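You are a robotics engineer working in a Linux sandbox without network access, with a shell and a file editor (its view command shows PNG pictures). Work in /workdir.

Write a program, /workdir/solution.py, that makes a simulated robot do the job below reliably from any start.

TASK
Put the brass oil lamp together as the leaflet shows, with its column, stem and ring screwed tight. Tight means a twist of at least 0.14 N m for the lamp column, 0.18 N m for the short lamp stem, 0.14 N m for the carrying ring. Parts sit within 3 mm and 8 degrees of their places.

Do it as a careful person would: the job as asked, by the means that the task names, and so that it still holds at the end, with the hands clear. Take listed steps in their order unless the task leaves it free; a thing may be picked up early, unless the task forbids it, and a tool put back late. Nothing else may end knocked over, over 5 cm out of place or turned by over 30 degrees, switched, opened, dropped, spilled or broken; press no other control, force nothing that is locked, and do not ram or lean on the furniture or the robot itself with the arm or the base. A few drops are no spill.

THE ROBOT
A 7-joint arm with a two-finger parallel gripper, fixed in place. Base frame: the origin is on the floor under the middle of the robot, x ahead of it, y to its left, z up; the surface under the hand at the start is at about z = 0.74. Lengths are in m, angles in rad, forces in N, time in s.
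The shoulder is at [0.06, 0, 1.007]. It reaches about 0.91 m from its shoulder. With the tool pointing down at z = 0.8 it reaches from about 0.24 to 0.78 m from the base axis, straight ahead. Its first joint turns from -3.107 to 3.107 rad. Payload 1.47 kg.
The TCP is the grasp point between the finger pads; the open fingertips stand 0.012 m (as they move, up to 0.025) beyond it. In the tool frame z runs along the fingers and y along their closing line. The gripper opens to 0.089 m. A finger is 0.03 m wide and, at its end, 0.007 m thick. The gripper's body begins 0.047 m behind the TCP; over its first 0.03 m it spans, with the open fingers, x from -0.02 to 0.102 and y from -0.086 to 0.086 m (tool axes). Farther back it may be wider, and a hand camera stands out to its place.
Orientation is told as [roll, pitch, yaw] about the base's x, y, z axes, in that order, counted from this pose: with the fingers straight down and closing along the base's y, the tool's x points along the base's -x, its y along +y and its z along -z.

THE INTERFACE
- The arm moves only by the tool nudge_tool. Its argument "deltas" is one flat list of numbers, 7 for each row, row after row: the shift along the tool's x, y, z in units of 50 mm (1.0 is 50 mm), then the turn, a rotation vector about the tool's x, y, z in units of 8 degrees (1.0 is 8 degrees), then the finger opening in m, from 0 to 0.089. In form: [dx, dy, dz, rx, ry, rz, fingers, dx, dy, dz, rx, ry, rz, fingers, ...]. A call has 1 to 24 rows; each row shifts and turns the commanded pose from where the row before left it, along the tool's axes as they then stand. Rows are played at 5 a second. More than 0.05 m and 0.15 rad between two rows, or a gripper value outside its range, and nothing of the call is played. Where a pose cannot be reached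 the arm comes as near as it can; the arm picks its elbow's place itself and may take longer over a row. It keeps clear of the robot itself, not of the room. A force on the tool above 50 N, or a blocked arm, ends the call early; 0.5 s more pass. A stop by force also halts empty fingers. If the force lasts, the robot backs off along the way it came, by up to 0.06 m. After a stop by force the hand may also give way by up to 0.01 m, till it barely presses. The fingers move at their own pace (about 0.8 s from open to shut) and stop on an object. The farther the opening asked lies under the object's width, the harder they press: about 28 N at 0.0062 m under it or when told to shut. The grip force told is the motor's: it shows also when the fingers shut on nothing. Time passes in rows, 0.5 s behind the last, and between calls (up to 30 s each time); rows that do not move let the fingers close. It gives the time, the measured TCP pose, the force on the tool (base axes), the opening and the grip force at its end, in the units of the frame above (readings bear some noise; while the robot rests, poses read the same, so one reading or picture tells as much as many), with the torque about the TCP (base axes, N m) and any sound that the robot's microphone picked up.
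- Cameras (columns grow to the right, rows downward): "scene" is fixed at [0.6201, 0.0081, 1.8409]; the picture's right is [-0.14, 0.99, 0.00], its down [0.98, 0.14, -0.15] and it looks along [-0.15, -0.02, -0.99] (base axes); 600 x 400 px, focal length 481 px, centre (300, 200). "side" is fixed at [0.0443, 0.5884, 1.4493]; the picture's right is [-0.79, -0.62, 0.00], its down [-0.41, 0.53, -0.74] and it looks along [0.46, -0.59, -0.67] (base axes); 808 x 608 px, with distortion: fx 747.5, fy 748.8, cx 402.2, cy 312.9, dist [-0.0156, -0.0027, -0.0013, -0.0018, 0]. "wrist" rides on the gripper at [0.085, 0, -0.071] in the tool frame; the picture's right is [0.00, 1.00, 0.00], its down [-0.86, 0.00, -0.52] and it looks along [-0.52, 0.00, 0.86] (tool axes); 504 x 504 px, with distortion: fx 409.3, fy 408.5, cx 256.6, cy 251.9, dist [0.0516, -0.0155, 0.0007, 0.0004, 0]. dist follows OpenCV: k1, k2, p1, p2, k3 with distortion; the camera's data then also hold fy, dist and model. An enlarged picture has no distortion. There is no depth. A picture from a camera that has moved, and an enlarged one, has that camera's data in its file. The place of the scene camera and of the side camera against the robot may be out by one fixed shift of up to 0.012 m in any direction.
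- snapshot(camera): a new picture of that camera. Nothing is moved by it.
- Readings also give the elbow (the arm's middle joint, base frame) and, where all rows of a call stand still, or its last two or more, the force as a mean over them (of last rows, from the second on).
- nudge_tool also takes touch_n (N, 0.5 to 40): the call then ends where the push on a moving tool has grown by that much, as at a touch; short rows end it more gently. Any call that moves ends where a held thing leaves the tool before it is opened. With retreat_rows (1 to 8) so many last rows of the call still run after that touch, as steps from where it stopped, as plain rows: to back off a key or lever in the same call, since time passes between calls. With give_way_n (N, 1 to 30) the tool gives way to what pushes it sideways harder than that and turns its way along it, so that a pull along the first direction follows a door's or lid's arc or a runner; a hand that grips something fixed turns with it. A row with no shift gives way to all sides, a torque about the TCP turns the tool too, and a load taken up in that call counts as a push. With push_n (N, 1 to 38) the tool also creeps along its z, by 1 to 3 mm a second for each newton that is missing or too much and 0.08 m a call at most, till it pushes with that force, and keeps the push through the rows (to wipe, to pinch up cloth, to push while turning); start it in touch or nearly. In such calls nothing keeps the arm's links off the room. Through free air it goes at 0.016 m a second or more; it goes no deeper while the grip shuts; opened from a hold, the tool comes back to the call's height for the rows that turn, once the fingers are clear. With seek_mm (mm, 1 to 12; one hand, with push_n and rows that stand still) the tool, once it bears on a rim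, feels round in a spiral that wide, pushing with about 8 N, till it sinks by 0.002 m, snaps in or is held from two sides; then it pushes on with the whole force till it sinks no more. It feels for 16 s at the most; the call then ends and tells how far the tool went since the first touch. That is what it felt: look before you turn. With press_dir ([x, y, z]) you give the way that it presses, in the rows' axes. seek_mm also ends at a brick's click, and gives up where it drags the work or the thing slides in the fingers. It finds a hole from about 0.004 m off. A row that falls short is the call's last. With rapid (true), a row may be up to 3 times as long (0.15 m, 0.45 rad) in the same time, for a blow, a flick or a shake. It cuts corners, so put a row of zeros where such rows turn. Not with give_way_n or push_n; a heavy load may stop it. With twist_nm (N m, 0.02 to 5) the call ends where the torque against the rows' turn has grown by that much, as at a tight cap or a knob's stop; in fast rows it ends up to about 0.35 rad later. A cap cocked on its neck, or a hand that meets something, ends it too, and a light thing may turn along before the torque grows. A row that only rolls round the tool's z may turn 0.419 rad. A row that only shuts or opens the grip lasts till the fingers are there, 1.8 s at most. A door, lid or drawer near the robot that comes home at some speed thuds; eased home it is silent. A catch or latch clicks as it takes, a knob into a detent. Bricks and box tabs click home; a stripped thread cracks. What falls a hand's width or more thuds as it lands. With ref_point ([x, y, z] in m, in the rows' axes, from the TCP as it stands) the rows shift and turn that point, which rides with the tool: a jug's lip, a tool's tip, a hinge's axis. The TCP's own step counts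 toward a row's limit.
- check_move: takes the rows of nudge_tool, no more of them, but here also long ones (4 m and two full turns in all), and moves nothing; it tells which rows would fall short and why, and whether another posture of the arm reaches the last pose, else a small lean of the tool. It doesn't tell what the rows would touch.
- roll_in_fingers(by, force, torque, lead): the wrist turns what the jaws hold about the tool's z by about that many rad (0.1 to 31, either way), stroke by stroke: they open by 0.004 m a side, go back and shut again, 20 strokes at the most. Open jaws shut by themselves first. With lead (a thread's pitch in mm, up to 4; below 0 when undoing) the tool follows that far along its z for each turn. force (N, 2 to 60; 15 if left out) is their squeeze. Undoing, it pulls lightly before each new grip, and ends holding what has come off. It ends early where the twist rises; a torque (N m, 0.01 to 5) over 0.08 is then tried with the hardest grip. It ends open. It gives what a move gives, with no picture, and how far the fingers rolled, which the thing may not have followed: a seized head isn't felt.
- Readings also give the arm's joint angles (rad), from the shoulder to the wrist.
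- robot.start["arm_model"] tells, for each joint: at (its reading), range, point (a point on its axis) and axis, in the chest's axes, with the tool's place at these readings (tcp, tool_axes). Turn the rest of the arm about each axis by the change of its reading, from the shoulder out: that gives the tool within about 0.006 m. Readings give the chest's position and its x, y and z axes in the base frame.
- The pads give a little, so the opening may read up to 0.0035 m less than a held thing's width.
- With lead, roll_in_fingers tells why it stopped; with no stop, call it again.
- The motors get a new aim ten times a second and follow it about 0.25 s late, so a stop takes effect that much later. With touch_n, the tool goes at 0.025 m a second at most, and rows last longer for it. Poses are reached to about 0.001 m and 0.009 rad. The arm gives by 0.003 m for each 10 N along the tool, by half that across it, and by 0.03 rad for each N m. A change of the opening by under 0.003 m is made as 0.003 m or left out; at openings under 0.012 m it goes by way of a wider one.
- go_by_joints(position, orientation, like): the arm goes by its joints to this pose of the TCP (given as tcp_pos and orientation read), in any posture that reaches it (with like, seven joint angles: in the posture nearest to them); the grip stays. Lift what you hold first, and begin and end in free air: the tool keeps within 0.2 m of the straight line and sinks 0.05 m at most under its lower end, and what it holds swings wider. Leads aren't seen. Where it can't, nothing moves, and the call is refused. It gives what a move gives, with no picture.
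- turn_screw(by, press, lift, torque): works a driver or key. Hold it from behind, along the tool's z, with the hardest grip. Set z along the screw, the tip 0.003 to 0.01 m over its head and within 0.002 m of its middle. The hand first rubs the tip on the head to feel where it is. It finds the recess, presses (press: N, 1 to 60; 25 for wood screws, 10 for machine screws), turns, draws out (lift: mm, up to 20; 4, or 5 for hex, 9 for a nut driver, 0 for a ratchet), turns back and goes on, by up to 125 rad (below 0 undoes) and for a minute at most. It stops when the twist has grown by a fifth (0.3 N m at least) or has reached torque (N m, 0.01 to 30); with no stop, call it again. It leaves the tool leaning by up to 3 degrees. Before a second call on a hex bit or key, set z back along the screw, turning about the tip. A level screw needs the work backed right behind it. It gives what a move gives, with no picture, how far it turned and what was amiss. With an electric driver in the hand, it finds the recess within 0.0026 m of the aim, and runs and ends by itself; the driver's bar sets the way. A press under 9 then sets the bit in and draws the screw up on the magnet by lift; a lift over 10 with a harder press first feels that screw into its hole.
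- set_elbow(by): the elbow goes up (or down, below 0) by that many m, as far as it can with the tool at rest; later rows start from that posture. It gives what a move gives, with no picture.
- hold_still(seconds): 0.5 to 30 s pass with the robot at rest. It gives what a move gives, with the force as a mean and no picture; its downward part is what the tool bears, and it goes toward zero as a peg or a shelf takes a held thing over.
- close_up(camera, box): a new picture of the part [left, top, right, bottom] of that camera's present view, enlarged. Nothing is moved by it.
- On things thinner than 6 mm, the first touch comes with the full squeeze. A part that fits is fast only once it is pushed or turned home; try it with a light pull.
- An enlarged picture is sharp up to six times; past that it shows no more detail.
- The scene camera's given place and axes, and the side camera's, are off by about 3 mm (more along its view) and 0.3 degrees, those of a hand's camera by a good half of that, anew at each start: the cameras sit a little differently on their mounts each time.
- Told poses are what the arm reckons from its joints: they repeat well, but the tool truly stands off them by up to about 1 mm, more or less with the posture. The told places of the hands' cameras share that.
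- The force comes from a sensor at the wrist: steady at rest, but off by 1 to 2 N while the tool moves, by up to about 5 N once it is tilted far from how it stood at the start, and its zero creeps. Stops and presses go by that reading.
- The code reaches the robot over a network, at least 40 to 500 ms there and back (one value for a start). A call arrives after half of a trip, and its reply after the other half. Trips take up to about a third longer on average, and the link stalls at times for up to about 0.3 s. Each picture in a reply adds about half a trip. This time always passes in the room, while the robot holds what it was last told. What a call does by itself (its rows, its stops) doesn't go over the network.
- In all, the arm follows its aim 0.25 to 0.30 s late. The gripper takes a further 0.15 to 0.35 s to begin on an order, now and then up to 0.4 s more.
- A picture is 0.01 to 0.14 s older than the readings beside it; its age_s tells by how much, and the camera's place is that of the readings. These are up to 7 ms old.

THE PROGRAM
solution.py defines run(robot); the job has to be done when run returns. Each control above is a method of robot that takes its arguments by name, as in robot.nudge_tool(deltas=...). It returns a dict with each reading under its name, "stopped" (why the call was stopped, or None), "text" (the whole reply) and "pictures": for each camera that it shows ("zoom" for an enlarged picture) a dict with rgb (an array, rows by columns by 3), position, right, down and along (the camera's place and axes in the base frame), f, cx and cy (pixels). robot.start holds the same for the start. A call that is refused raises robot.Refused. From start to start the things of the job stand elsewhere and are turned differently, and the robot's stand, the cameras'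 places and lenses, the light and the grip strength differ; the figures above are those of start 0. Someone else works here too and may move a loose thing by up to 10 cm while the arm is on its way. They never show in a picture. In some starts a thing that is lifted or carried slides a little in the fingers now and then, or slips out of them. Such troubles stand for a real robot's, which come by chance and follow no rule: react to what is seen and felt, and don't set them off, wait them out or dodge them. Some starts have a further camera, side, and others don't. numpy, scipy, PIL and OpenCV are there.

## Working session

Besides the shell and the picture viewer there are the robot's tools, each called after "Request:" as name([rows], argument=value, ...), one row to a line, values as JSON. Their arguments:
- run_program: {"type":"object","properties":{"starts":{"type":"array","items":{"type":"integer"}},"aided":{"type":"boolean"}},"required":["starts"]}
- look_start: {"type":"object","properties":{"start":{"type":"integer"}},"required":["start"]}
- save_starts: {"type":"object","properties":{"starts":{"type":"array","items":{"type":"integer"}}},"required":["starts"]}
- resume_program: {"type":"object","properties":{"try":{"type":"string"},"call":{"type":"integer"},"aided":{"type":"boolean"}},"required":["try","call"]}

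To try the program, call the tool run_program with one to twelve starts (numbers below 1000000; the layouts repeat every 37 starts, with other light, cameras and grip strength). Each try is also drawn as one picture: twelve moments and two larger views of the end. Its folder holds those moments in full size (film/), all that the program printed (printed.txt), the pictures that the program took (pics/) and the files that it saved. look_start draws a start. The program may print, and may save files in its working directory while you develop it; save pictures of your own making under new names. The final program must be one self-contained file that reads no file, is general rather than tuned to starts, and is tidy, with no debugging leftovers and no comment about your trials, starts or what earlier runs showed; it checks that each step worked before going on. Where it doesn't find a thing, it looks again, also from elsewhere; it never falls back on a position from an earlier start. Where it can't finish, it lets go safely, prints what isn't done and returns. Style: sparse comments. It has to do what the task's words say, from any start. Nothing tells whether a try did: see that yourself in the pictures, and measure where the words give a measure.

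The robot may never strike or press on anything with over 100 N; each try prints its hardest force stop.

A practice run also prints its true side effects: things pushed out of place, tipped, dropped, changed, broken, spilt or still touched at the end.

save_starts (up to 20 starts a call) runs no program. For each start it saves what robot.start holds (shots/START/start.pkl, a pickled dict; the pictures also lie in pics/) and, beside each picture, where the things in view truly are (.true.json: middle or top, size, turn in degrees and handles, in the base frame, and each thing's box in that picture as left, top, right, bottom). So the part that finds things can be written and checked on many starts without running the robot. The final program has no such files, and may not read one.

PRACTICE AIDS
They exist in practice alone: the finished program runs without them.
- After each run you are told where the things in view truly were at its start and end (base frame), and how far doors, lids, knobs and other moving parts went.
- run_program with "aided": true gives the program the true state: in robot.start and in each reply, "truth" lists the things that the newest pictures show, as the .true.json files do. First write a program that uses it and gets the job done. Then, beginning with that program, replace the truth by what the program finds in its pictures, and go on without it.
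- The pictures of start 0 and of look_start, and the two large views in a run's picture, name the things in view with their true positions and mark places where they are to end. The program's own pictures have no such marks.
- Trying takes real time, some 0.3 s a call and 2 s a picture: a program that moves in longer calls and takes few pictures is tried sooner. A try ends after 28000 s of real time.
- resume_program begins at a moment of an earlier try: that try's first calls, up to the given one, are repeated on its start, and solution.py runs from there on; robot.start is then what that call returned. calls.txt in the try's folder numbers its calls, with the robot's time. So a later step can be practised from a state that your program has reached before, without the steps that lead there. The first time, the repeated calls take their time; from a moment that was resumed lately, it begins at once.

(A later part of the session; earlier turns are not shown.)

```bash
cd /workdir; sed -n 1,420p src/f_job.py
```

```text
# ---------------------------------------------------------------- knowing where things are

FLAT = [0.01, 0.01, 0.0006, 0.003, 0.003]
FIXED = 1e-4
AXIAL = ('foot', 'column', 'lid', 'stem')
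ON_FONT = ('font', 'wick holder', 'shade')
HUBS = {'font': (np.eye(4), 7 * DEG), 'ring': (shift(42 * MM * Z) @ UPRIGHT, 18 * DEG)}


class Bench:
    """What is known of the things on the table, and the looks that keep it so."""

    def __init__(self, robot):
        self.things = []
        self.arm = Arm(robot, self.things)
        self.scene_error = np.zeros(3)
        self.places = np.array([self.arm.chain.shoulder * [1, 1, 0] + r * level(a * DEG) + PLANE * Z
                                for r in np.arange(0.3, 0.93, 0.015) for a in range(-76, 77, 2)])
        self.margins = np.zeros(len(self.places))
        self.emptied, self.refuted = [], []
        self.stale, self.lamp_moved, self.calibrated = True, False, False

    def loose(self, kind):
        return [t for t in self.things if t.kind == kind and not t.fitted]

    def lamp(self, *kinds):
        return [t for t in self.things if t.fitted and (t.kind in kinds or not kinds)]

    def missing(self):
        kinds = [t.kind for t in self.things]
        return [kind for kind, n in INVENTORY.items() for _ in range(n - kinds.count(kind))]

    def trial(self, pics, things, slack, reach=5 * MM, axes=np.eye(3), guess=np.eye(4)):
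        """How well these things fit the pictures at best, and the motion that takes them there."""
        copies = [Thing(t.kind, guess @ t.T) for t in things]
        score = fit(pics, copies, slack, [t for t in self.things if t not in things], reach, axes)
        return score, copies[0].T @ inverse(things[0].T)

    def unwind(self, pics, thing, score, slack, axes):
        """A fit may catch only the round body of the font or the ring; tries other turns, and gives the best score."""
        if thing.kind in HUBS and score > 0.4:
            hub, step = HUBS[thing.kind]
            start, bar = thing.T, score + 0.06
            for n in sorted(range(-10, 11), key=abs)[1:]:
                if score > 0.8:
                    break
                guess = start @ hub @ turn(n * step * Z) @ inverse(thing.T @ hub)
                turned, motion = self.trial(pics, [thing], slack, 5 * MM, axes, guess)
                if turned > bar:
                    thing.T, score, bar = motion @ thing.T, turned, turned
        return score

    def measure(self, pics, thing, reach=5 * MM):
        """Fits a loose thing to the pictures, within the ways that it can rest."""
        spin = FIXED if thing.kind in ROUND else 0.2
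        if thing.upright:
            thing.T = about(thing.centre, swung(thing.T[:3, 2], Z)) @ thing.T if not thing.aloft else thing.T
            slack, axes = FLAT + [spin], np.eye(3)
        else:
            slack, axes = [0.01, 0.01, 0.005, spin, 0.2, 0.2], frame(Z, thing.T[:3, 2], Z)[:3, :3]
        score = self.unwind(pics, thing, fit(pics, [thing], slack, self.things, reach, axes), slack, axes)
        if thing.kind == 'shade' and abs(thing.T[2, 1]) > 0.99 and thing.centre[2] < TABLE + 9 * MM:
            along = turn((heading(thing.T[:3, 2]) + np.pi / 2) * Z)
            laid = on_table('shade', shift(thing.centre) @ along @ rest_poses('shade')[0][0]) @ inverse(thing.T)
            as_laid, motion = self.trial(pics, [thing], [0.01, 0.01, FIXED, FIXED, FIXED, 0.2], 2 * MM, guess=laid)
            if not as_laid < score - 0.06:
                thing.T, score = motion @ thing.T, as_laid
        if not thing.upright and thing.points[:, 2].min() < TABLE:
            thing.T = on_table(thing.kind, thing.T)
        return score

    def slot_is_filled(self, shade, pic):
        """Whether a shade stands in this slot of its block; without a close picture, whether one was left there."""
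        place = shade.T[:3, 3]
        if pic is None:
            return all(np.linalg.norm(place - empty) > 0.03 for empty in self.emptied)
        score = self.measure([pic], shade, 7 * MM)
        if score < 0.3:
            self.emptied.append(place)
        return score > 0.65

    def detect(self, view, kinds, known, pic=None):
        found = find(view, [kind for kind in kinds if SHAPES[kind].colour in ('paper', 'wood')], known)
        for shade in [shade for t in known + found if t.kind == 'shade block' for shade in shades_in(t)]:
            others = [t for t in known + found if t.kind == 'shade']
            if (len(others) < INVENTORY['shade'] and all(np.linalg.norm(t.centre - shade.centre) > 0.03 for t in others)
                    and self.slot_is_filled(shade, pic)):
                found.append(shade)
        left = list(kinds)
        for thing in found:
            left.remove(thing.kind)
        return found + find(view, [kind for kind in left if 'brass' in SHAPES[kind].colour], known + found)

    def overview(self):
        """The table as the scene camera shows it, the arm being swung aside."""
        arm, pics = self.arm, []
        if not self.things:
            pics = arm.scene_pictures()
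            arm.slide(max(0, 1.08 - arm.T[2, 3]) * Z, step=0.04)
        for side in sorted((-1.45, 1.45), key=lambda a: abs(a - arm.q[0])):
            out = level(side)
            goals = [frame(-Z, out, arm.chain.shoulder * [1, 1, 0] + r * out + 1.08 * Z) for r in (0.46, 0.52, 0.4)]
            try:
                arm.go_to_one(goals, [0, 1, 2])
            except Setback:
                continue
            pics += arm.scene_pictures()
        pics = pics or arm.scene_pictures()
        for pic in pics:
            pic.C = shift(-self.scene_error) @ pic.C
        return plan_view(pics)

    def survey(self):
        """Finds the loose things anew. What the hand's camera has shown counts for more than this distant view."""
        view = self.overview()
        before = [t for t in self.things if not t.fitted and t is not self.arm.held
                  and view.shows(apply(t.T, t.shape.corners)).mean() > 0.7]
        self.things[:] = [t for t in self.things if t not in before]
        for new in self.detect(view, self.missing(), list(self.things)):
            same = [t for t in before if t.kind == new.kind and t.kind not in PERIOD
                    and np.linalg.norm(t.centre - new.centre) < 0.006 and t.T[:3, 2] @ new.T[:3, 2] > 0.9]
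            if sum(t.kind == new.kind and np.linalg.norm(t.centre - new.centre) < 0.015 for t in self.refuted) < 2:
                self.things.append(same[0] if same else new)
        for old in before:
            if old.kind in self.missing() and Obstacles(self.things).tree.query(old.centre)[0] > 0.012:
                self.things.append(old)
        self.margins = np.maximum(self.margins, table_margins(view, self.things, self.places))
        self.stale = False
        trace('survey; missing', self.missing(), pic=view, things=self.things)  #DBG

    def refresh(self, pic):
        """Brings the loose things that a picture from the hand shows up to date."""
        doubtful = {}
        for thing in [t for t in self.things if not t.fitted and t is not self.arm.held]:
            share = pic.shows(thing.points).mean()
            if share > 0.1:
                before = thing.T
                score = self.measure([pic], thing, 7 * MM)
                if not score > 0.6:
                    thing.T = before
                    if share > 0.7 and np.isfinite(score) and thing.kind != 'leaflet':
                        doubtful[thing] = score
        kinds = [t.kind for t in doubtful] + [kind for kind in self.missing() if kind != 'leaflet']
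        if not kinds:
            return
        known = list(doubtful)
        self.things[:] = [t for t in self.things if t not in known]
        for new in self.detect(plan_view([pic]), kinds, list(self.things), pic):
            doubtful[new] = np.nan_to_num(self.measure([pic], new, 7 * MM)) - 0.05
        trace('doubtful', [(t.kind, round(float(s), 2), t.centre) for t, s in doubtful.items()], pic=pic, things=self.things + list(doubtful))  #DBG
        for thing in sorted(doubtful, key=doubtful.get, reverse=True):
            twin = any(t.kind == thing.kind and np.linalg.norm(t.centre - thing.centre) < 0.014 for t in self.things)
            if thing.kind in self.missing() and doubtful[thing] > 0.3 and not twin:
                self.things.append(thing)
        gone = [t for t in known if t not in self.things and t.kind in self.missing()]
        self.refuted, self.stale = self.refuted + gone, self.stale or bool(gone)

    def search(self, kind):
        """Goes over the table with the hand's camera till a loose thing of this kind is found."""
        places = [r * level(a * DEG) for r, angles in ((0.4, (-60, -20, 20, 60)), (0.7, (75, 50, 25, 0, -25, -50)))
                  for a in angles]
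        for tilt, place in itertools.product((0, 0.55), places):
            try:
                self.arm.look(place + TABLE * Z, 0.45, [slanted(tilt, heading(place) + np.pi / 2)])
            except Setback:
                continue
            self.refresh(self.arm.picture())
            if self.loose(kind):
                return
        raise Missing(f'no {kind} is to be found')

    def in_sight(self, thing):
        """A test for tool poses: whether the hand's camera sees most of the thing from there."""
        points = thing.points[::len(thing.shape.points) // 30 + 1]
        others = [t for t in self.things if t not in (thing, self.arm.held) and t.points[:, 2].max() > TABLE + 0.03]

        def hidden(eye):
            return np.any([t.shape.hides(apply(inverse(t.T), points), apply(inverse(t.T), eye)) for t in others], 0)

        anyway = np.all([hidden(thing.centre - 0.3 * slanted(0.7, angle)) for angle in circle(6)], 0)
        return lambda T, q: np.mean(hidden((T @ self.arm.mount)[:3, 3]) & ~anyway) < 0.3

    def locate(self, kind, preference=lambda thing: 0):
        """Looks at a loose thing of this kind from above; gives it with the picture."""
        arm = self.arm
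        if self.stale or not self.loose(kind):
            self.survey()
        if not self.loose(kind):
            self.search(kind)
        thing = max(self.loose(kind), key=preference)
        sights = [-Z]
        if kind == 'shade' and abs(thing.T[2, 1]) < 0.5:
            sights = [slanted(0.5, heading(side * thing.T[:3, 1])) for side in (-1, 1)]
        for _ in range(2):
            arm.look(thing.centre, 0.28, sights, self.in_sight(thing))
            if arm.width < 0.012:
                arm.spread(0.05)
            self.refresh(arm.picture())
            if self.stale or not self.loose(kind):
                break
            place = thing.centre
            thing = min(self.loose(kind), key=lambda t: np.linalg.norm(t.centre - place))
            if np.linalg.norm(thing.centre - place) < 0.06:
                pic = arm.picture(thing.centre, thing.shape.radius + 0.012)
                score = self.measure([pic], thing)
                trace('locate', kind, score, thing.centre, lean(thing.T @ DOWN) / DEG, pic=pic, things=[thing])  #DBG
                if score > 0.55:
                    return thing, pic
                self.things.remove(thing)
                self.refuted.append(thing)
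                break
        raise Setback(f'the {kind} cannot be made out')

    def calibrate(self, foot, pic):
        """Measures the foot, and how the hand's camera truly sits, from views all round it."""
        arm, pics = self.arm, [pic]
        out = unit((foot.centre - arm.chain.shoulder) * [1, 1, 0])
        leans = np.arange(0, 41, 5) * DEG
        for height, rolls in ((0.16, (2.0, -2.0)), (0.07, (-2.0, 0, 2.0))):
            arm.go_to_one([frame(slanted(a, heading(out)), out, foot.centre) @ shift(-(height + 0.008) * Z)
                           for a in leans], 10 * leans, margin=0.015)
            for roll in rolls:
                try:
                    arm.travel(np.r_[arm.q[:6], roll], arm.T @ turn((roll - arm.q[6]) * Z))
                except Setback:
                    continue
                pics.append(arm.picture(foot.centre, 0.085))
        scores = [self.trial([pic], [foot], FLAT + [FIXED], 4 * MM)[0] for pic in pics]
        if len(pics) < 4 or not np.min(scores) > 0.6:
            raise Setback('the foot was not seen from all round')
        told = pic.C
        score = fit(pics, [foot], [0.005, 0.005, 0.0003, 1e-3, 1e-3, FIXED], lens=[0.001] * 3 + [0.004] * 3)
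        arm.lens = arm.lens @ inverse(told) @ pic.C
        self.calibrated = True
        trace('lens', score, scores, arm.lens[:3, 3] * 1000, rotvec(arm.lens) / DEG, foot.T[:3, 3], self.scene_error, np.median(arm.offsets, 0) * 1000)  #DBG

    def match_cameras(self):
        """Takes the scene camera's error from where the hand's camera sees the foot."""
        for foot in self.loose('foot'):
            self.arm.look(foot.centre, 0.3)
            score, motion = self.trial([self.arm.picture()], [foot], [0.02, 0.02, 0.0003, 1e-3, 1e-3, FIXED], 0.022)
            if score > 0.7:
                self.scene_error = (foot.centre - apply(motion, foot.centre)) * [1, 1, 0]
                for thing in self.things:
                    thing.T = shift(-self.scene_error) @ thing.T

    def track_lamp(self, pics, reach=8 * MM):
        """Fits the lamp to the pictures; its font and its ring may have turned as well."""
        core = [t for t in self.lamp(*AXIAL) if t.checked]
        score, motion = self.trial(pics, core, [reach, reach, 0.3 * MM] + [FIXED] * 3, reach)
        way = (apply(motion, core[0].centre) - core[0].centre) * [1, 1, 0]
        self.lamp_moved = not score > 0.55
        trace('track', score, way * 1000)  #DBG
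        if self.lamp_moved:
            raise Setback('the lamp is not where it was')
        if np.linalg.norm(way) < 2 * MM:
            for pic in pics:
                pic.C = shift(-way) @ pic.C
        else:
            for thing in self.lamp():
                thing.T = shift(way) @ thing.T
        for part in self.lamp('font', 'ring'):
            best = (0.55, 0)
            for angle in sorted(np.arange(-80, 91, 10) * DEG, key=abs):
                score, motion = self.trial(pics, [part], [0.4 * MM] * 3 + [0.002, 0.002, 0.1], 7 * MM,
                                           guess=about(part.centre, turn(angle * Z)))
                best = max(best, (np.nan_to_num(score), rotvec(motion)[2]))
                if best[0] > 0.75:
                    break
            trace(part.kind, 'turned', best[0], best[1] / DEG, angle / DEG)  #DBG
            for thing in self.lamp(*ON_FONT) if part.kind == 'font' else [part]:
                thing.T = about(part.centre, turn(best[1] * Z)) @ thing.T

    def find_lamp(self):
        arm, foot = self.arm, self.lamp('foot')[0]
        for take in (self.lamp_view, self.overview):
            known = [t for t in self.things if not t.fitted and np.linalg.norm(t.centre - foot.centre) > 0.2]
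            for seen in find(take(), ['foot'], known):
                way = (seen.centre - foot.centre) * [1, 1, 0]
                for thing in self.lamp():
                    thing.T = shift(way) @ thing.T
                arm.look(foot.centre, 0.42)
                try:
                    return self.track_lamp([arm.picture()], 0.022)
                except Setback:
                    continue
        raise Setback('the lamp is not to be found')

    def lamp_view(self):
        self.arm.look(self.lamp('foot')[0].centre, 0.45)
        return plan_view([self.arm.picture()])


# ---------------------------------------------------------------- the job

PITCH = 1.25 * MM
THREAD = 3 * PITCH
# For each screwed part: the twist asked for, and the width and the fingertips' height at which it is turned.
SCREWED = {'column': (0.14, 32, 56.5), 'stem': (0.18, 27, 19), 'ring': (0.14, 8, 33)}
# For each part on the lamp's axis: its height above the table, and how far it slides over the part below.
STACK = {'column': (32, 12), 'font': (92, 65.5), 'lid': (126, 31.5), 'stem': (146, 11.5), 'ring': (196, 12)}
STEPS = ['column', 'font', 'lid', 'stem', 'ring'] + ['wick holder'] * 4 + ['shade'] * 2
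PATIENCE = 900


class Job(Bench):
    def __init__(self, robot):
        super().__init__(robot)
        self.grasp, self.tried, self.misses = None, [], 0
        self.vetted, self.inspected, self.aimed_at = [], False, np.zeros(3)

    def to_do(self):
        left = list(STEPS)
        for thing in self.lamp(*STEPS):
            if thing.checked:
                left.remove(thing.kind)
        return left

    def step(self):
        unchecked = [t for t in self.lamp() if not t.checked]
        if self.arm.held and not self.lamp_moved:
            self.deliver()
        elif not self.lamp():
            self.begin()
        elif self.lamp_moved:
            self.find_lamp()
        elif unchecked and unchecked[0].kind in SCREWED and not unchecked[0].tight and not self.misses:
            self.screw(unchecked[0])
        elif unchecked:
            self.confirm(unchecked[0])
        elif self.to_vet():
            self.vet(self.to_vet()[0])
        elif self.to_do():
            self.fetch(self.to_do()[0])
        else:
            self.inspect()

    def work(self):
        """Goes step by step till the lamp is finished, or till too many steps in a row have brought nothing."""
        least, reason, idle, since = len(STEPS), None, 0, self.arm.reply['time_s']
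        while self.to_do() or not self.inspected:
            if idle > 60 or self.arm.reply['time_s'] > since + PATIENCE:
                return reason or 'it made no headway'
            try:
                self.step()
            except (Setback, self.arm.robot.Refused) as setback:
                trace('SETBACK', setback)  #DBG
                if str(setback) != reason:
                    print(f'Setback: {setback}.')
                reason = str(setback)
            idle += 1
            if len(self.to_do()) < least:
                least, reason, idle, since = len(self.to_do()), None, 0, self.arm.reply['time_s']
                self.tried, self.arm.shunned = [], []
        return None

    def give_up(self):
        """Leaves what the hand holds on the table, or else on whatever is below it."""
        for release in (self.put_down, self.lower_and_let_go):
            with contextlib.suppress(Setback, self.arm.robot.Refused):
                if self.arm.held:
                    release()

    def lower_and_let_go(self):
        self.sink(self.arm.held.points[:, 2].min() - TABLE)
        self.let_go()

    def begin(self):
        """Takes the foot as the lamp's start; one too far out to be worked on from above is brought nearer first."""
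        self.arm.fingers(OPEN)
        if not self.things:
            self.survey()
            self.match_cameras()
        foot, pic = self.locate('foot')
        if not self.calibrated:
            self.calibrate(foot, pic)
        if np.linalg.norm((foot.centre - self.arm.chain.shoulder)[:2]) > 0.645:
            self.take(foot, pic)
        else:
            foot.T, foot.fitted, foot.checked = shift([*foot.T[:2, 3], TABLE]), True, True

    def to_vet(self):
        early = len(self.lamp()) == 1
        return [t for t in self.things if early and t.kind in STEPS[1:] and t not in self.vetted]

    def vet(self, thing):
        """Moves a part away early if the finished lamp would be in the way of taking it."""
        foot = self.lamp('foot')[0].T[:3, 3]
        planned = [Thing(kind, shift(foot + height * MM * Z) @ turn((heading(foot) + np.pi / 2) * Z))
                   for kind, (height, _) in STACK.items()]

        def cost(part, more):
            return grasp_cost(self.arm, part, Obstacles([t for t in self.things if t is not part] + more))

        self.vetted.append(thing)
        if cost(thing, planned) > 3:
            thing, pic = self.locate(thing.kind, lambda t: -np.linalg.norm(t.centre - thing.centre))
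            trace('NOTE vet', thing.kind, thing.centre, cost(thing, planned), cost(thing, []))  #DBG
            if cost(thing, planned) > min(cost(thing, []) + 1, 20):
                if len(self.tried) < 4:
                    self.vetted.pop()
                self.take(thing, pic)

    # ------------------------------------------------------------ taking and putting down

    def fetch(self, kind):
        def ease(thing):
            failures = sum(np.linalg.norm(T[:3, 3] - thing.centre) < 0.03 for T in self.tried)
            return thing.aloft - np.linalg.norm(thing.centre - self.arm.chain.shoulder) - 0.15 * failures

        try:
            self.take(*self.locate(kind, ease))
        except Missing:
            self.presume(kind)
            raise

    def presume(self, kind):
        """Takes a missing part to have fallen into the seat last aimed at, till a look says otherwise."""
        thing = Thing(kind, min(self.seats(kind), key=lambda seat: np.linalg.norm(seat.T[:3, 3] - self.aimed_at)).T)
        thing.fitted, self.misses = True, 1
```

```bash
cd /workdir; sed -n 420,882p src/f_job.py
```

```text
        thing.fitted, self.misses = True, 1
        self.things.append(thing)

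    def take(self, thing, pic):
        """Picks a thing up; where only the corners of the pads could do that, it is drawn into the open first."""
        arm, tried, spots = self.arm, self.tried, self.spots(thing)
        grasp = plan(arm, thing, self.seats(thing.kind), tried) or plan(arm, thing, spots, tried)
        if grasp is None:
            tried.append(shift(thing.centre))
            if len(tried) % 6 and self.drag(thing):
                return
            grasp = plan(arm, thing, spots, tried, shallow=True)
        if grasp is None:
            raise Setback(f'the {thing.kind} cannot be taken where it lies')
        tried.append(thing.T @ grasp.G)
        self.pick(thing, grasp, pic)

    def ways_out(self, thing):
        """Free ways over the table, the best first, that bring the thing toward the open and within easy reach.

        A thing that leans on a block could take it along, so it is drawn off the block, and only a short way.
        """
        points, out = thing.points[::len(thing.shape.points) // 150 + 1], thing.centre - self.arm.chain.shoulder
        others = [t for t in self.things if t is not thing
                  and np.linalg.norm(t.centre - thing.centre) < t.shape.radius + thing.shape.radius + 0.3]
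        steps, table = np.arange(0.015, 0.16, 0.015)[:, None], cKDTree(self.places)

        def room(ways):
            there = (points + ways[:, None]).reshape(-1, 3)
            depths = [t.shape.depth(apply(inverse(t.T), there)).reshape(len(ways), -1).max(1) for t in others]
            return np.column_stack([self.margins[table.query(thing.centre + ways)[1]] - 0.03, *np.negative(depths)])

        def overlap(way):
            return max([0] + [(t.shape.corners.max(0) - abs(apply(inverse(t.T), points + way)))[:, :2].min(1).max()
                              for t in others if t.shape.colour == 'wood'])

        def merits(ways):
            gaps, far = room(ways), np.linalg.norm((out + ways)[:, :2], axis=1)
            free = np.logical_and.accumulate((gaps >= least).all(1))
            return (np.minimum(gaps[:, 1:] - 0.045, 0).sum(1) - 0.4 * np.maximum(far - 0.55, 0))[free]

        def merit(way, there):
            later = merits(way - 1.5 * steps[::2] * unit((out + way) * [1, 1, 0])).max(initial=-np.inf) - 0.015
            beyond = np.linalg.norm((out + way)[:2]) - max(np.linalg.norm(out[:2]), 0.72)
            return max(there, later) - 1.5 * max(beyond, 0) - 8 * overlap(way) + 0.02 * np.linalg.norm(way)

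        least, found = np.minimum(room(np.zeros((1, 3))), 3 * MM) - 0.7 * MM, []
        for ways in (steps[:3 if overlap(0) > 2 * MM else None] * level(a) for a in circle(48) + len(self.tried)):
            rated = [(merit(way, there), *way) for way, there in zip(ways, merits(ways))]
            found += [max(rated)] if rated else []
        trace('NOTE ways', np.round(sorted(found, reverse=True)[:4], 3).tolist())  #DBG
        return [np.array(way) for _, *way in sorted(found, reverse=True)]

    def drag(self, thing):
        """Presses the shut fingertips on a thing and draws it into the open; gives whether there was a way."""
        arm, obstacles, boxes = self.arm, self.arm.obstacles(thing), hand_boxes(0)
        top = min(thing.points, key=lambda point: np.linalg.norm((point - thing.centre)[:2]) - point[2])
        goals = []
        for tilt, angle, roll in itertools.product((0, 20, 32, 44, 56), circle(18), circle(4)):
            T = frame(slanted(tilt * DEG, angle), level(angle + roll), top)
            tips = apply(T, box_corners(boxes[:2]).reshape(-1, 3))
            goals.append(shift(top + 0.03 * Z - tips[tips[:, 2] < tips[:, 2].min() + MM].mean(0)) @ T)

        def clear(hover, q):
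            path = [shift(share * way - 0.03 * Z) @ hover for share in np.linspace(0, 1, 8)]
            return arm.follows(q, path, obstacles) and all(
                obstacles.hand_gap(T, boxes[4:]) > 6 * MM and obstacles.hand_gap(T, boxes[:4]) > 0 for T in path)

        arm.fingers(0)
        for way in self.ways_out(thing)[:10]:
            try:
                arm.go_to_one(goals, 2 * lean(np.array(goals)), 0.015, clear)
            except Setback:
                continue
            trace('NOTE drag', thing.kind, top, way, lean(arm.T) / DEG)  #DBG
            if self.sink(0.046):
                arm.slide(way, step=0.008, push_n=5, press_dir=(-Z @ arm.T[:3, :3]).tolist())
                thing.T = shift(way) @ thing.T
                trace('dragged', arm.reply['ft_force'], arm.T[:3, 3])  #DBG
            arm.slide(0.04 * Z)
            return True
        return False

    def pick(self, thing, grasp, pic):
        arm, self.grasp = self.arm, grasp
        arm.spread(grasp.opening)
        arm.go_near(grasp.q, thing.T @ grasp.G @ shift(-BACK_OFF * Z))
        if arm.opening != grasp.opening:
            arm.fingers(grasp.opening)
        before = thing.centre
        close = arm.picture(thing.centre, thing.shape.radius + 0.012)
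        self.measure([pic, close], thing, 3 * MM)
        score = fit([close], [thing], [MM, MM, 0.3 * MM] + [0.004] * 3, self.things, 2 * MM)
        trace('pick', thing.kind, score, (thing.centre - before) * 1000, 'lean', lean(arm.T) / DEG, grasp.pad, grasp.width, arm.q, pic=close, things=[thing])  #DBG
        if score < 0.5 or np.linalg.norm(thing.centre - before) > 6 * MM:
            raise Setback(f'the {thing.kind} is not where it was')
        goal = thing.T @ grasp.G
        lowest = apply(goal, box_corners(grasp.shut[:2]))[..., 2].min()
        goal = shift(max(0, TABLE + 1.0 * MM - lowest) * Z) @ goal
        arm.move(goal @ shift(-0.035 * Z), rest=0)
        if arm.move(goal, step=0.004, touch_n=7) and np.linalg.norm(arm.T[:3, 3] - goal[:3, 3]) > 2.5 * MM:
            self.let_go()
            raise Setback(f'the hand met something on its way to the {thing.kind}')
        if thing.flat:
            self.feel_for_table()
        arm.fingers(0)
        trace('shut', arm.width, arm.reply['grip_force'], arm.reply['ft_force'], (arm.T[:3, 3] - goal[:3, 3]) * 1000)  #DBG
        if not -4.5 * MM < arm.width - grasp.width < 2.5 * MM:
            self.let_go()
            raise Setback(f'the fingers missed the {thing.kind}')
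        arm.hold = inverse(arm.T) @ thing.T
        arm.hold[1, 3] = inverse(grasp.G)[1, 3]
        arm.held, arm.held_width = thing, arm.width
        self.misses = 0
        if thing.kind == 'shade':
            self.emptied.append(thing.T[:3, 3])
        arm.slide((0.08 if thing.aloft else 0.04) * Z, step=0.01)
        self.check_hold()

    def feel_for_table(self):
        """Sets the fingertips so that they just brush the table when shut; they reach farther as they close."""
        arm = self.arm
        growth = (fingertip(self.grasp.width) - fingertip(arm.width)) * np.cos(lean(arm.T))
        z0 = arm.T[2, 3]  #DBG
        if self.sink(growth + 5 * MM):
            trace('NOTE table', (arm.T[2, 3] - z0) * 1000, growth * 1000, arm.reply['ft_force'])  #DBG
            arm.slide((growth - 0.4 * MM) * Z)

    def check_hold(self):
        """Measures how the thing lies in the fingers; a plate held by its faces shows the camera too little."""
        arm, thing, grasp = self.arm, self.arm.held, self.grasp
        if grasp.width < 3 * MM:
            return
        pics, axes = [arm.picture(thing.centre, thing.shape.radius + 0.012)], arm.T[:3, :3]
        score, motion = self.trial(pics, [thing], [0.6 * MM, 0.3 * MM, 0.6 * MM, 0.006, 0.015, 0.006], 2 * MM, axes)
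        firm = score  #DBG
        pivot, bar = apply(arm.T, (grasp.pad[0], 0, fingertip(grasp.width) - grasp.pad[1])), score + 0.06
        for angle, drop in itertools.product((0, -12, 12, -25, 25, -40, 40), (0, 0.007)):
            if not score < 0.88:
                break
            guess = shift(-drop * Z) @ about(pivot, turn(angle * DEG * axes[:, 1]))
            slid = self.trial(pics, [thing], [4 * MM, 0.5 * MM, 4 * MM, 0.02, 0.15, 0.02], 5 * MM, axes, guess)
            if slid[0] > bar:
                score, motion = slid
                bar = score + 0.02
        was = Thing(thing.kind, thing.T)  #DBG
        thing.T = motion @ thing.T
        score = self.unwind(pics, thing, score, [MM] * 3 + [0.05] * 3, axes)
        trace('hold', thing.kind, firm, score, (thing.centre - was.centre) @ axes * 1000, rotvec(thing.T @ inverse(was.T)) @ axes / DEG, arm.width, pic=pics[0], things=[thing])  #DBG
        if score < 0.6:
            thing.T, self.misses = arm.T @ arm.hold, self.misses + 2
            raise Setback(f'the {thing.kind} is not seen in the fingers')
        arm.hold = inverse(arm.T) @ thing.T
        grasp.G = inverse(arm.hold)

    def let_go(self):
        arm = self.arm
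        arm.held = None
        arm.fingers(self.grasp.opening)
        arm.slide(4 * MM * Z, rest=0)
        arm.move(arm.T @ shift(-BACK_OFF * Z), step=0.012)

    def spots(self, thing, rest=None):
        """Free places on the table, within easy reach, where the thing could rest."""
        places, margins = self.places, self.margins - thing.shape.radius
        room = self.arm.obstacles(thing).tree.query(places)[0] - thing.shape.radius
        out = np.linalg.norm((places - self.arm.chain.shoulder)[:, :2], axis=1)
        prices = 25 * np.maximum(0.06 - room, 0) + 30 * np.maximum(0.06 - margins, 0) + 6 * np.maximum(out - 0.53, 0)
        prices += np.linalg.norm(places - thing.centre, axis=1)
        prices[(np.minimum(room, margins) < 0.012) | (out > 0.635)] = np.inf
        rest, seats, chosen = resting(thing) if rest is None else rest, [], []
        for i in np.argsort(prices):
            if np.isfinite(prices[i]) and len(chosen) < 5 and all(np.linalg.norm(places[i] - p) > 0.06 for p in chosen):
                chosen.append(places[i])
                for angle in circle(12):
                    T = on_table(thing.kind, shift(places[i]) @ turn(angle * Z) @ rest)
                    seats.append(Seat(T, 0.0, 2 * MM, prices[i] + 1.0 * (1 + T[:3, 2] @ unit(places[i] * [1, 1, 0]))))
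        return seats

    def placing(self, seats):
        return best_placing(self.arm, [(0, self.grasp)], seats, self.arm.obstacles())[2] if seats else None

    def put_down(self):
        """Sets the held thing down on the table."""
        arm, thing, grasp = self.arm, self.arm.held, self.grasp
        hanging = swung(arm.T[:3, 2], -Z) @ shift(-thing.centre) @ thing.T
        raised = [Seat(seat.above(0.01), 0.0, price=seat.price) for seat in self.spots(thing, hanging)]
        seat = self.placing(self.spots(thing)) or self.placing(raised)
        if seat is None:
            raise Setback(f'there is no place to put the {thing.kind} down')
        arm.go_near(seat.q, seat.above(STANDOFF) @ grasp.G)
        arm.move(seat.above(8 * MM) @ grasp.G, step=0.012)
        arm.slide(-0.024 * Z, step=1.5 * MM, touch_n=4, rest=0)
        thing.T = on_table(thing.kind, shift(thing.centre) @ resting(thing))
        trace('put down', thing.kind, thing.centre)  #DBG
        self.let_go()

    # ------------------------------------------------------------ fitting parts

    def seats(self, kind):
        if not self.lamp() or kind != self.to_do()[0]:
            return []
        foot = self.lamp('foot')[0].T
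        if kind in STACK:
            height, entry = np.multiply(STACK[kind], MM)
            free = THREAD * (kind in SCREWED)
            across = heading(foot[:3, 3] - self.arm.chain.shoulder) + np.pi / 2
            return [Seat(shift(foot[:3, 3] + (height + free) * Z) @ turn(a * Z), entry - free,
                         price=(kind == 'font') * abs(wrap(a - across, np.pi))) for a in circle(24)]
        font = self.lamp('font')[0].T
        if kind == 'wick holder':
            seats = [Seat(font @ cup @ shift(24 * MM * Z) @ turn(a * Z), 12 * MM, 2 * MM)
                     for cup in CUPS for a in circle(18)]
        else:
            seats = [Seat(font @ slot @ shift(19.7 * MM * Z) @ turn(a * Z), 16.5 * MM)
                     for slot in SLOTS for a in circle(2)]
        taken = [t.T[:2, 3] for t in self.lamp(kind)]
        return [seat for seat in seats if all(np.linalg.norm(place - seat.T[:2, 3]) > 0.02 for place in taken)]

    def deliver(self):
        arm, thing = self.arm, self.arm.held
        seat = self.placing(self.seats(thing.kind)) if self.misses < 4 else None
        if seat is None:
            return self.put_down()
        self.misses, self.aimed_at = self.misses + 1, seat.T[:3, 3]
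        self.aim(seat)
        if not self.insert(seat):
            arm.slide((seat.entry + HOVER - self.height_over(seat)) * Z, step=0.005)
            raise Setback(f'the {thing.kind} does not go in')
        thing.T, thing.fitted, self.misses, self.inspected = seat.T, True, 0, False
        if thing.kind == 'shade' and self.grasp.width > 3 * MM:
            self.stand_up(thing)
        self.let_go()

    def stand_up(self, shade):
        """A shade may tip against the wall of its slot as the fingers open; they then take it and set it upright."""
        arm, start, axis = self.arm, self.arm.T, shade.T[:3, 0]

        def tipped(angle):
            return about(apply(shade.T, 4 * MM * Z), turn(angle * axis))

        arm.held = None
        for again in range(4):
            arm.fingers(self.grasp.opening)
            pic = arm.picture(shade.centre, 0.06)
            pic.cluttered = True
            fits = [self.trial([pic], [shade], [MM] * 3 + [0.03] * 3, 3 * MM, guess=tipped(angle))
                    for angle in (0, -3 * DEG, 3 * DEG)]
            score, motion = max(fits, key=lambda result: np.nan_to_num(result[0]))
            tilt = rotvec(motion) @ axis
            trace('NOTE tipped', score, tilt / DEG, pic=pic, things=[Thing('shade', motion @ shade.T)])  #DBG
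            if not (score > 0.8 and 1.7 * DEG < abs(tilt) < 7 * DEG):
                return
            if again:
                arm.move(start, step=0.003)
            arm.fingers(0)
            arm.move(tipped(-tilt) @ arm.T, step=0.002, touch_n=5)

    def aim(self, seat):
        """Brings the held part over its seat, measuring both on the way."""
        arm, grasp, kind = self.arm, self.grasp, self.arm.held.kind
        arm.go_near(seat.q, seat.above(seat.entry + STANDOFF) @ grasp.G)
        planned, pics = grasp.G, []
        for height, radius in ((STANDOFF, 0.075), (HOVER, 0.06)):
            if pics:
                arm.move(seat.above(seat.entry + height) @ grasp.G, step=0.012)
            pics.append(arm.picture(seat.above(seat.entry)[:3, 3], radius))
            self.check_hold()
            if (np.linalg.norm(rotvec(inverse(planned) @ grasp.G)) > 4 * DEG
                    or np.linalg.norm(planned[:3, 3] - grasp.G[:3, 3]) > 3 * MM):
                self.misses -= 0.5
                raise Setback(f'the {kind} has shifted in the fingers')
        parts = self.lamp() if kind in STACK else self.lamp('font')
        slack = [2 * MM, 2 * MM, 0.4 * MM] + ([FIXED] * 3 if kind in STACK else [0.004, 0.004, 0.03])
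        score, motion = self.trial(pics, parts, slack, 3 * MM)
        trace('target', score, (apply(motion, seat.T[:3, 3]) - seat.T[:3, 3]) * 1000, rotvec(motion) / DEG, arm.q, pic=pics[-1], things=[Thing(t.kind, motion @ t.T) for t in parts] + [arm.held])  #DBG
        if score < 0.45:
            self.lamp_moved = True
            arm.slide(STANDOFF * Z)
            raise Setback('the lamp is not where it was')
        if np.isfinite(score):
            seat.T = motion @ seat.T

    def height_over(self, seat):
        return self.arm.held.T[2, 3] - seat.T[2, 3]

    def sink(self, by):
        """Lowers the hand by so much at most; gives whether it met something."""
        far = by > 0.02
        return bool(self.arm.slide(-by * Z, step=(2.5 if far else 1.2) * MM, touch_n=6 if far else 4, rest=0))

    def insert(self, seat):
        """Lowers the held part into its seat, feeling round wherever it catches."""
        arm = self.arm
        for _ in range(2):
            arm.move(seat.above(seat.entry + 2.5 * MM) @ self.grasp.G, step=0.005)
        seeks, slack = 0, (4.5 if arm.held.kind in SCREWED else 2.5) * MM
        for way in (min(seat.entry + 4.5 * MM, 0.015), None, None, None, None):
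            caught = self.sink(way or self.height_over(seat) + 3.5 * MM)
            height = self.height_over(seat)
            trace('sink', caught, height * 1000, arm.reply['ft_force'], arm.reply['wrist_torque'])  #DBG
            if caught and height > seat.fall + slack:
                if seeks > 2:
                    break
                seeks += 1
                arm.play([np.zeros(6)] * 2, push_n=8, seek_mm=3, press_dir=(-Z @ arm.T[:3, :3]).tolist())
                trace('SEEK', height * 1000, self.height_over(seat) * 1000, (arm.held.T[:3, 3] - seat.T[:3, 3]) * 1000, arm.reply['stopped'])  #DBG
                if self.height_over(seat) > height - 1.5 * MM:
                    break
            if self.height_over(seat) <= seat.fall + (slack if caught else MM):
                return self.height_over(seat) > -2.7 * MM
        return False

    # ------------------------------------------------------------ screwing

    def twist(self, thing, angle, rest=0, **options):
        """Turns the gripped part along its thread; gives whether a rising torque stopped that."""
        arm, start, n = self.arm, self.arm.T, int(angle / 0.35) + 1
        row = np.array([0, 0, PITCH / (2 * np.pi), 0, 0, 1]) * angle / n
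        stopped = arm.play([row] * n + [np.zeros(6)] * rest, **options)
        turned = wrap(rotvec(inverse(start) @ arm.T)[2] - angle / 2) + angle / 2
        left = thing.T[2, 3] - self.proper_place(thing)[2, 3]
        thing.T = shift(-min(turned * PITCH / (2 * np.pi), left) * Z) @ thing.T @ turn(-turned * Z)
        trace('twist', angle, turned, arm.reply['wrist_torque'], arm.reply['ft_force'], arm.T[:3, 3] * 1000, arm.width, arm.q[6])  #DBG
        return 'torque' in (stopped or '')

    def tighten(self, thing, zero):
        """Turns on in small steps, reading the twist at rest. Pressing down keeps the foot still.

        The twist passes through the threads below, which a stroke may have slackened, so it has to do for them too.
        """
        arm, twists, tight = self.arm, [], False
        needed = 1.35 * max(SCREWED[part.kind][0] for part in self.lamp(*SCREWED))
        arm.slide(-2 * MM * Z)
        while not tight and len(twists) < 26 and arm.q[6] < 2.85:
            self.twist(thing, 0.04, rest=2)
            twists.append(arm.reply['wrist_torque'][2] - zero)
            tight = twists[-1] >= 1.25 * needed or (len(twists) > 2 and min(twists[-3:]) >= needed)
        trace('NOTE tight', thing.kind, tight, needed, zero, np.round(twists, 2))  #DBG
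        arm.slide(2 * MM * Z)
        if tight:
            print(f'The {thing.kind} is tight at {twists[-1]:.2f} N m.')
        return tight

    def screw(self, thing):
        """Turns a part home from above, stroke by stroke, and tightens it."""
        arm = self.arm
        _, width, tips = SCREWED[thing.kind]
        width, flat = width * MM, thing.kind == 'ring'
        clear, rise = 0.058 if flat else width + 0.012, 0.07 if thing.kind == 'column' else 0.045

        def grip(across, higher=0.0):
            return frame(-Z, across, thing.T[:3, 3] + (tips * MM + fingertip(width) + higher) * Z)

        yaw = heading(thing.T[:3, 3] - arm.chain.shoulder) + (0.4 if flat else 2.7)
        if flat:
            yaw -= (yaw - heading(thing.T[:3, 0])) % np.pi
        self.misses += 1
        arm.fingers(clear)
        arm.go_to_one([grip(level(yaw), rise)], [0], margin=0.004)
        try:
            arm.move(grip(level(yaw), 0.008), step=0.015)
            if arm.move(grip(level(yaw)), step=0.002, touch_n=5) and arm.T[2, 3] > grip(X, 2.5 * MM)[2, 3]:
                raise Setback(f'the {thing.kind} stands too high to be screwed')
            snug = False
            for _ in range(16 if flat else 10):
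                zero = arm.reply['wrist_torque'][2]
                arm.fingers(0)
                if not -4.5 * MM < arm.width - width < 3 * MM:
                    raise Setback(f'the fingers missed the {thing.kind}')
                if snug:
                    thing.tight, snug = self.tighten(thing, zero), False
                    if thing.tight:
                        return
                else:
                    snug = self.twist(thing, 2.8 - arm.q[6], twist_nm=0.1)
                arm.fingers(clear)
                back = np.pi * (arm.q[6] > 0.35) if flat else max(arm.q[6] - 1.5, 0) if snug else arm.q[6] + 2.8
                n = int(back / 0.41) + 1
                arm.play([np.array([0, 0, -3 * MM, 0, 0, 0])] + [np.array([0, 0, 0, 0, 0, -back / n])] * n)
                arm.move(grip(arm.T[:3, 0]), rest=2 * snug)
            raise Setback(f'the {thing.kind} does not get tight')
        finally:
            arm.fingers(clear)
            arm.slide(rise * Z)

    # ------------------------------------------------------------ checking

    def proper_place(self, thing):
        """Where a fitted part belongs, turned as it is."""
        if thing.kind not in STACK:
            return thing.T
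        place = self.lamp('foot')[0].T[:3, 3] + STACK[thing.kind][0] * MM * Z
        return shift(place) @ turn(heading(thing.T[:3, 0]) * Z)

    def sits_right(self, pic, thing):
        guess = self.proper_place(thing) @ inverse(thing.T)
        spin = FIXED if thing.kind in ROUND else 0.1
        play, tilt = (0.4 * MM, 0.01) if thing.kind in STACK else (1.5 * MM, 0.04)
        score, motion = self.trial([pic], [thing], [play, play, 4 * MM, tilt, tilt, spin], guess=guess)
        off = (motion @ thing.T)[:3, 3] - (guess @ thing.T)[:3, 3]
        trace('sits', thing.kind, score, off * 1000, rotvec(motion @ inverse(guess)) / DEG, pic=pic, things=[Thing(thing.kind, motion @ thing.T)])  #DBG
        leans = thing.kind == 'shade' and lean(motion @ thing.T @ DOWN) > 2.4 * DEG
        return score > 0.7 and np.linalg.norm(off) < 3 * MM and not leans

    def side_look(self, thing, angles, distance=0.25, margin=0.02):
        arm = self.arm
        arm.look(thing.centre, distance, [slanted(45 * DEG, angle) for angle in angles], self.in_sight(thing))
        pics = [arm.picture(), arm.picture(thing.centre, thing.shape.radius + margin)]
        self.track_lamp(pics)
        pics[1].cluttered = True
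        return pics[1]

    def confirm(self, thing):
        """Looks whether a part sits in its place; one that does not is screwed on, taken off or sought."""
        pics, angles = [], circle(12)
        for _ in range(2):
            pics.append(self.side_look(thing, angles))
            if self.sits_right(pics[-1], thing) and (thing.tight or thing.kind not in SCREWED):
                thing.T, thing.checked = self.proper_place(thing), True
                return
            angles = heading(pics[-1].C[:3, 2]) + np.array([-1.5, 1.5])
        thing.T, slack = self.proper_place(thing), [4 * MM, 4 * MM, 6 * MM, 0.15, 0.15, 0.15]
        fits = [self.trial(pics, [thing], slack, 7 * MM, guess=shift(height * Z))
                for height in np.arange(0, 0.07 if thing.kind == 'font' else 0.035, 0.007)]
        score, motion = max(fits, key=lambda result: np.nan_to_num(result[0]))
        trace('NOTE astray', thing.kind, score, (motion @ thing.T)[:3, 3] - thing.T[:3, 3], rotvec(motion) / DEG, pic=pics[-1], things=[Thing(thing.kind, motion @ thing.T)])  #DBG
        self.misses = 0
        if not score > 0.78:
            self.things.remove(thing)
        elif thing.kind in SCREWED and (motion @ thing.T)[2, 3] < thing.T[2, 3] + THREAD + 3 * MM:
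            thing.T, thing.tight = shift(max((motion @ thing.T - thing.T)[2, 3], 0) * Z) @ thing.T, False
        else:
            thing.T, thing.fitted = motion @ thing.T, False
        raise Setback(f'the {thing.kind} does not sit in its place')

    def inspect(self):
        """Looks the lamp over from two sides; a part that is not seen in its place has to be confirmed anew."""
        stem, doubtful = self.lamp('stem')[0], self.lamp('ring', 'wick holder', 'shade')
        for side in (-1, 1):
            pic = self.side_look(stem, [heading(stem.centre) + 0.8 * side], 0.33, 0.11)
            doubtful = [thing for thing in doubtful if not self.sits_right(pic, thing)]
        for thing in doubtful:
            thing.checked = False
        trace('NOTE inspect', [t.kind for t in doubtful])  #DBG
        self.inspected = True


def resting(thing):
    """The thing's nearest way of resting on a bare table, round the origin."""
    axis = thing.T[:3, 2]
    stands = thing.kind not in LYING or (axis[2] > 0.7 and thing.kind != 'ring')
    tilt = 0 if stands else LYING[thing.kind] * DEG
    return swung(axis, -slanted(tilt, heading(-axis))) @ shift(-thing.centre) @ thing.T


def run(robot):
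    job = Job(robot)
    trace(job=job)  #DBG
    reason = job.work()
    if reason:
        job.give_up()
        print(f'Not done: {", ".join(job.to_do()) or "the last look"}; {reason}.')
```

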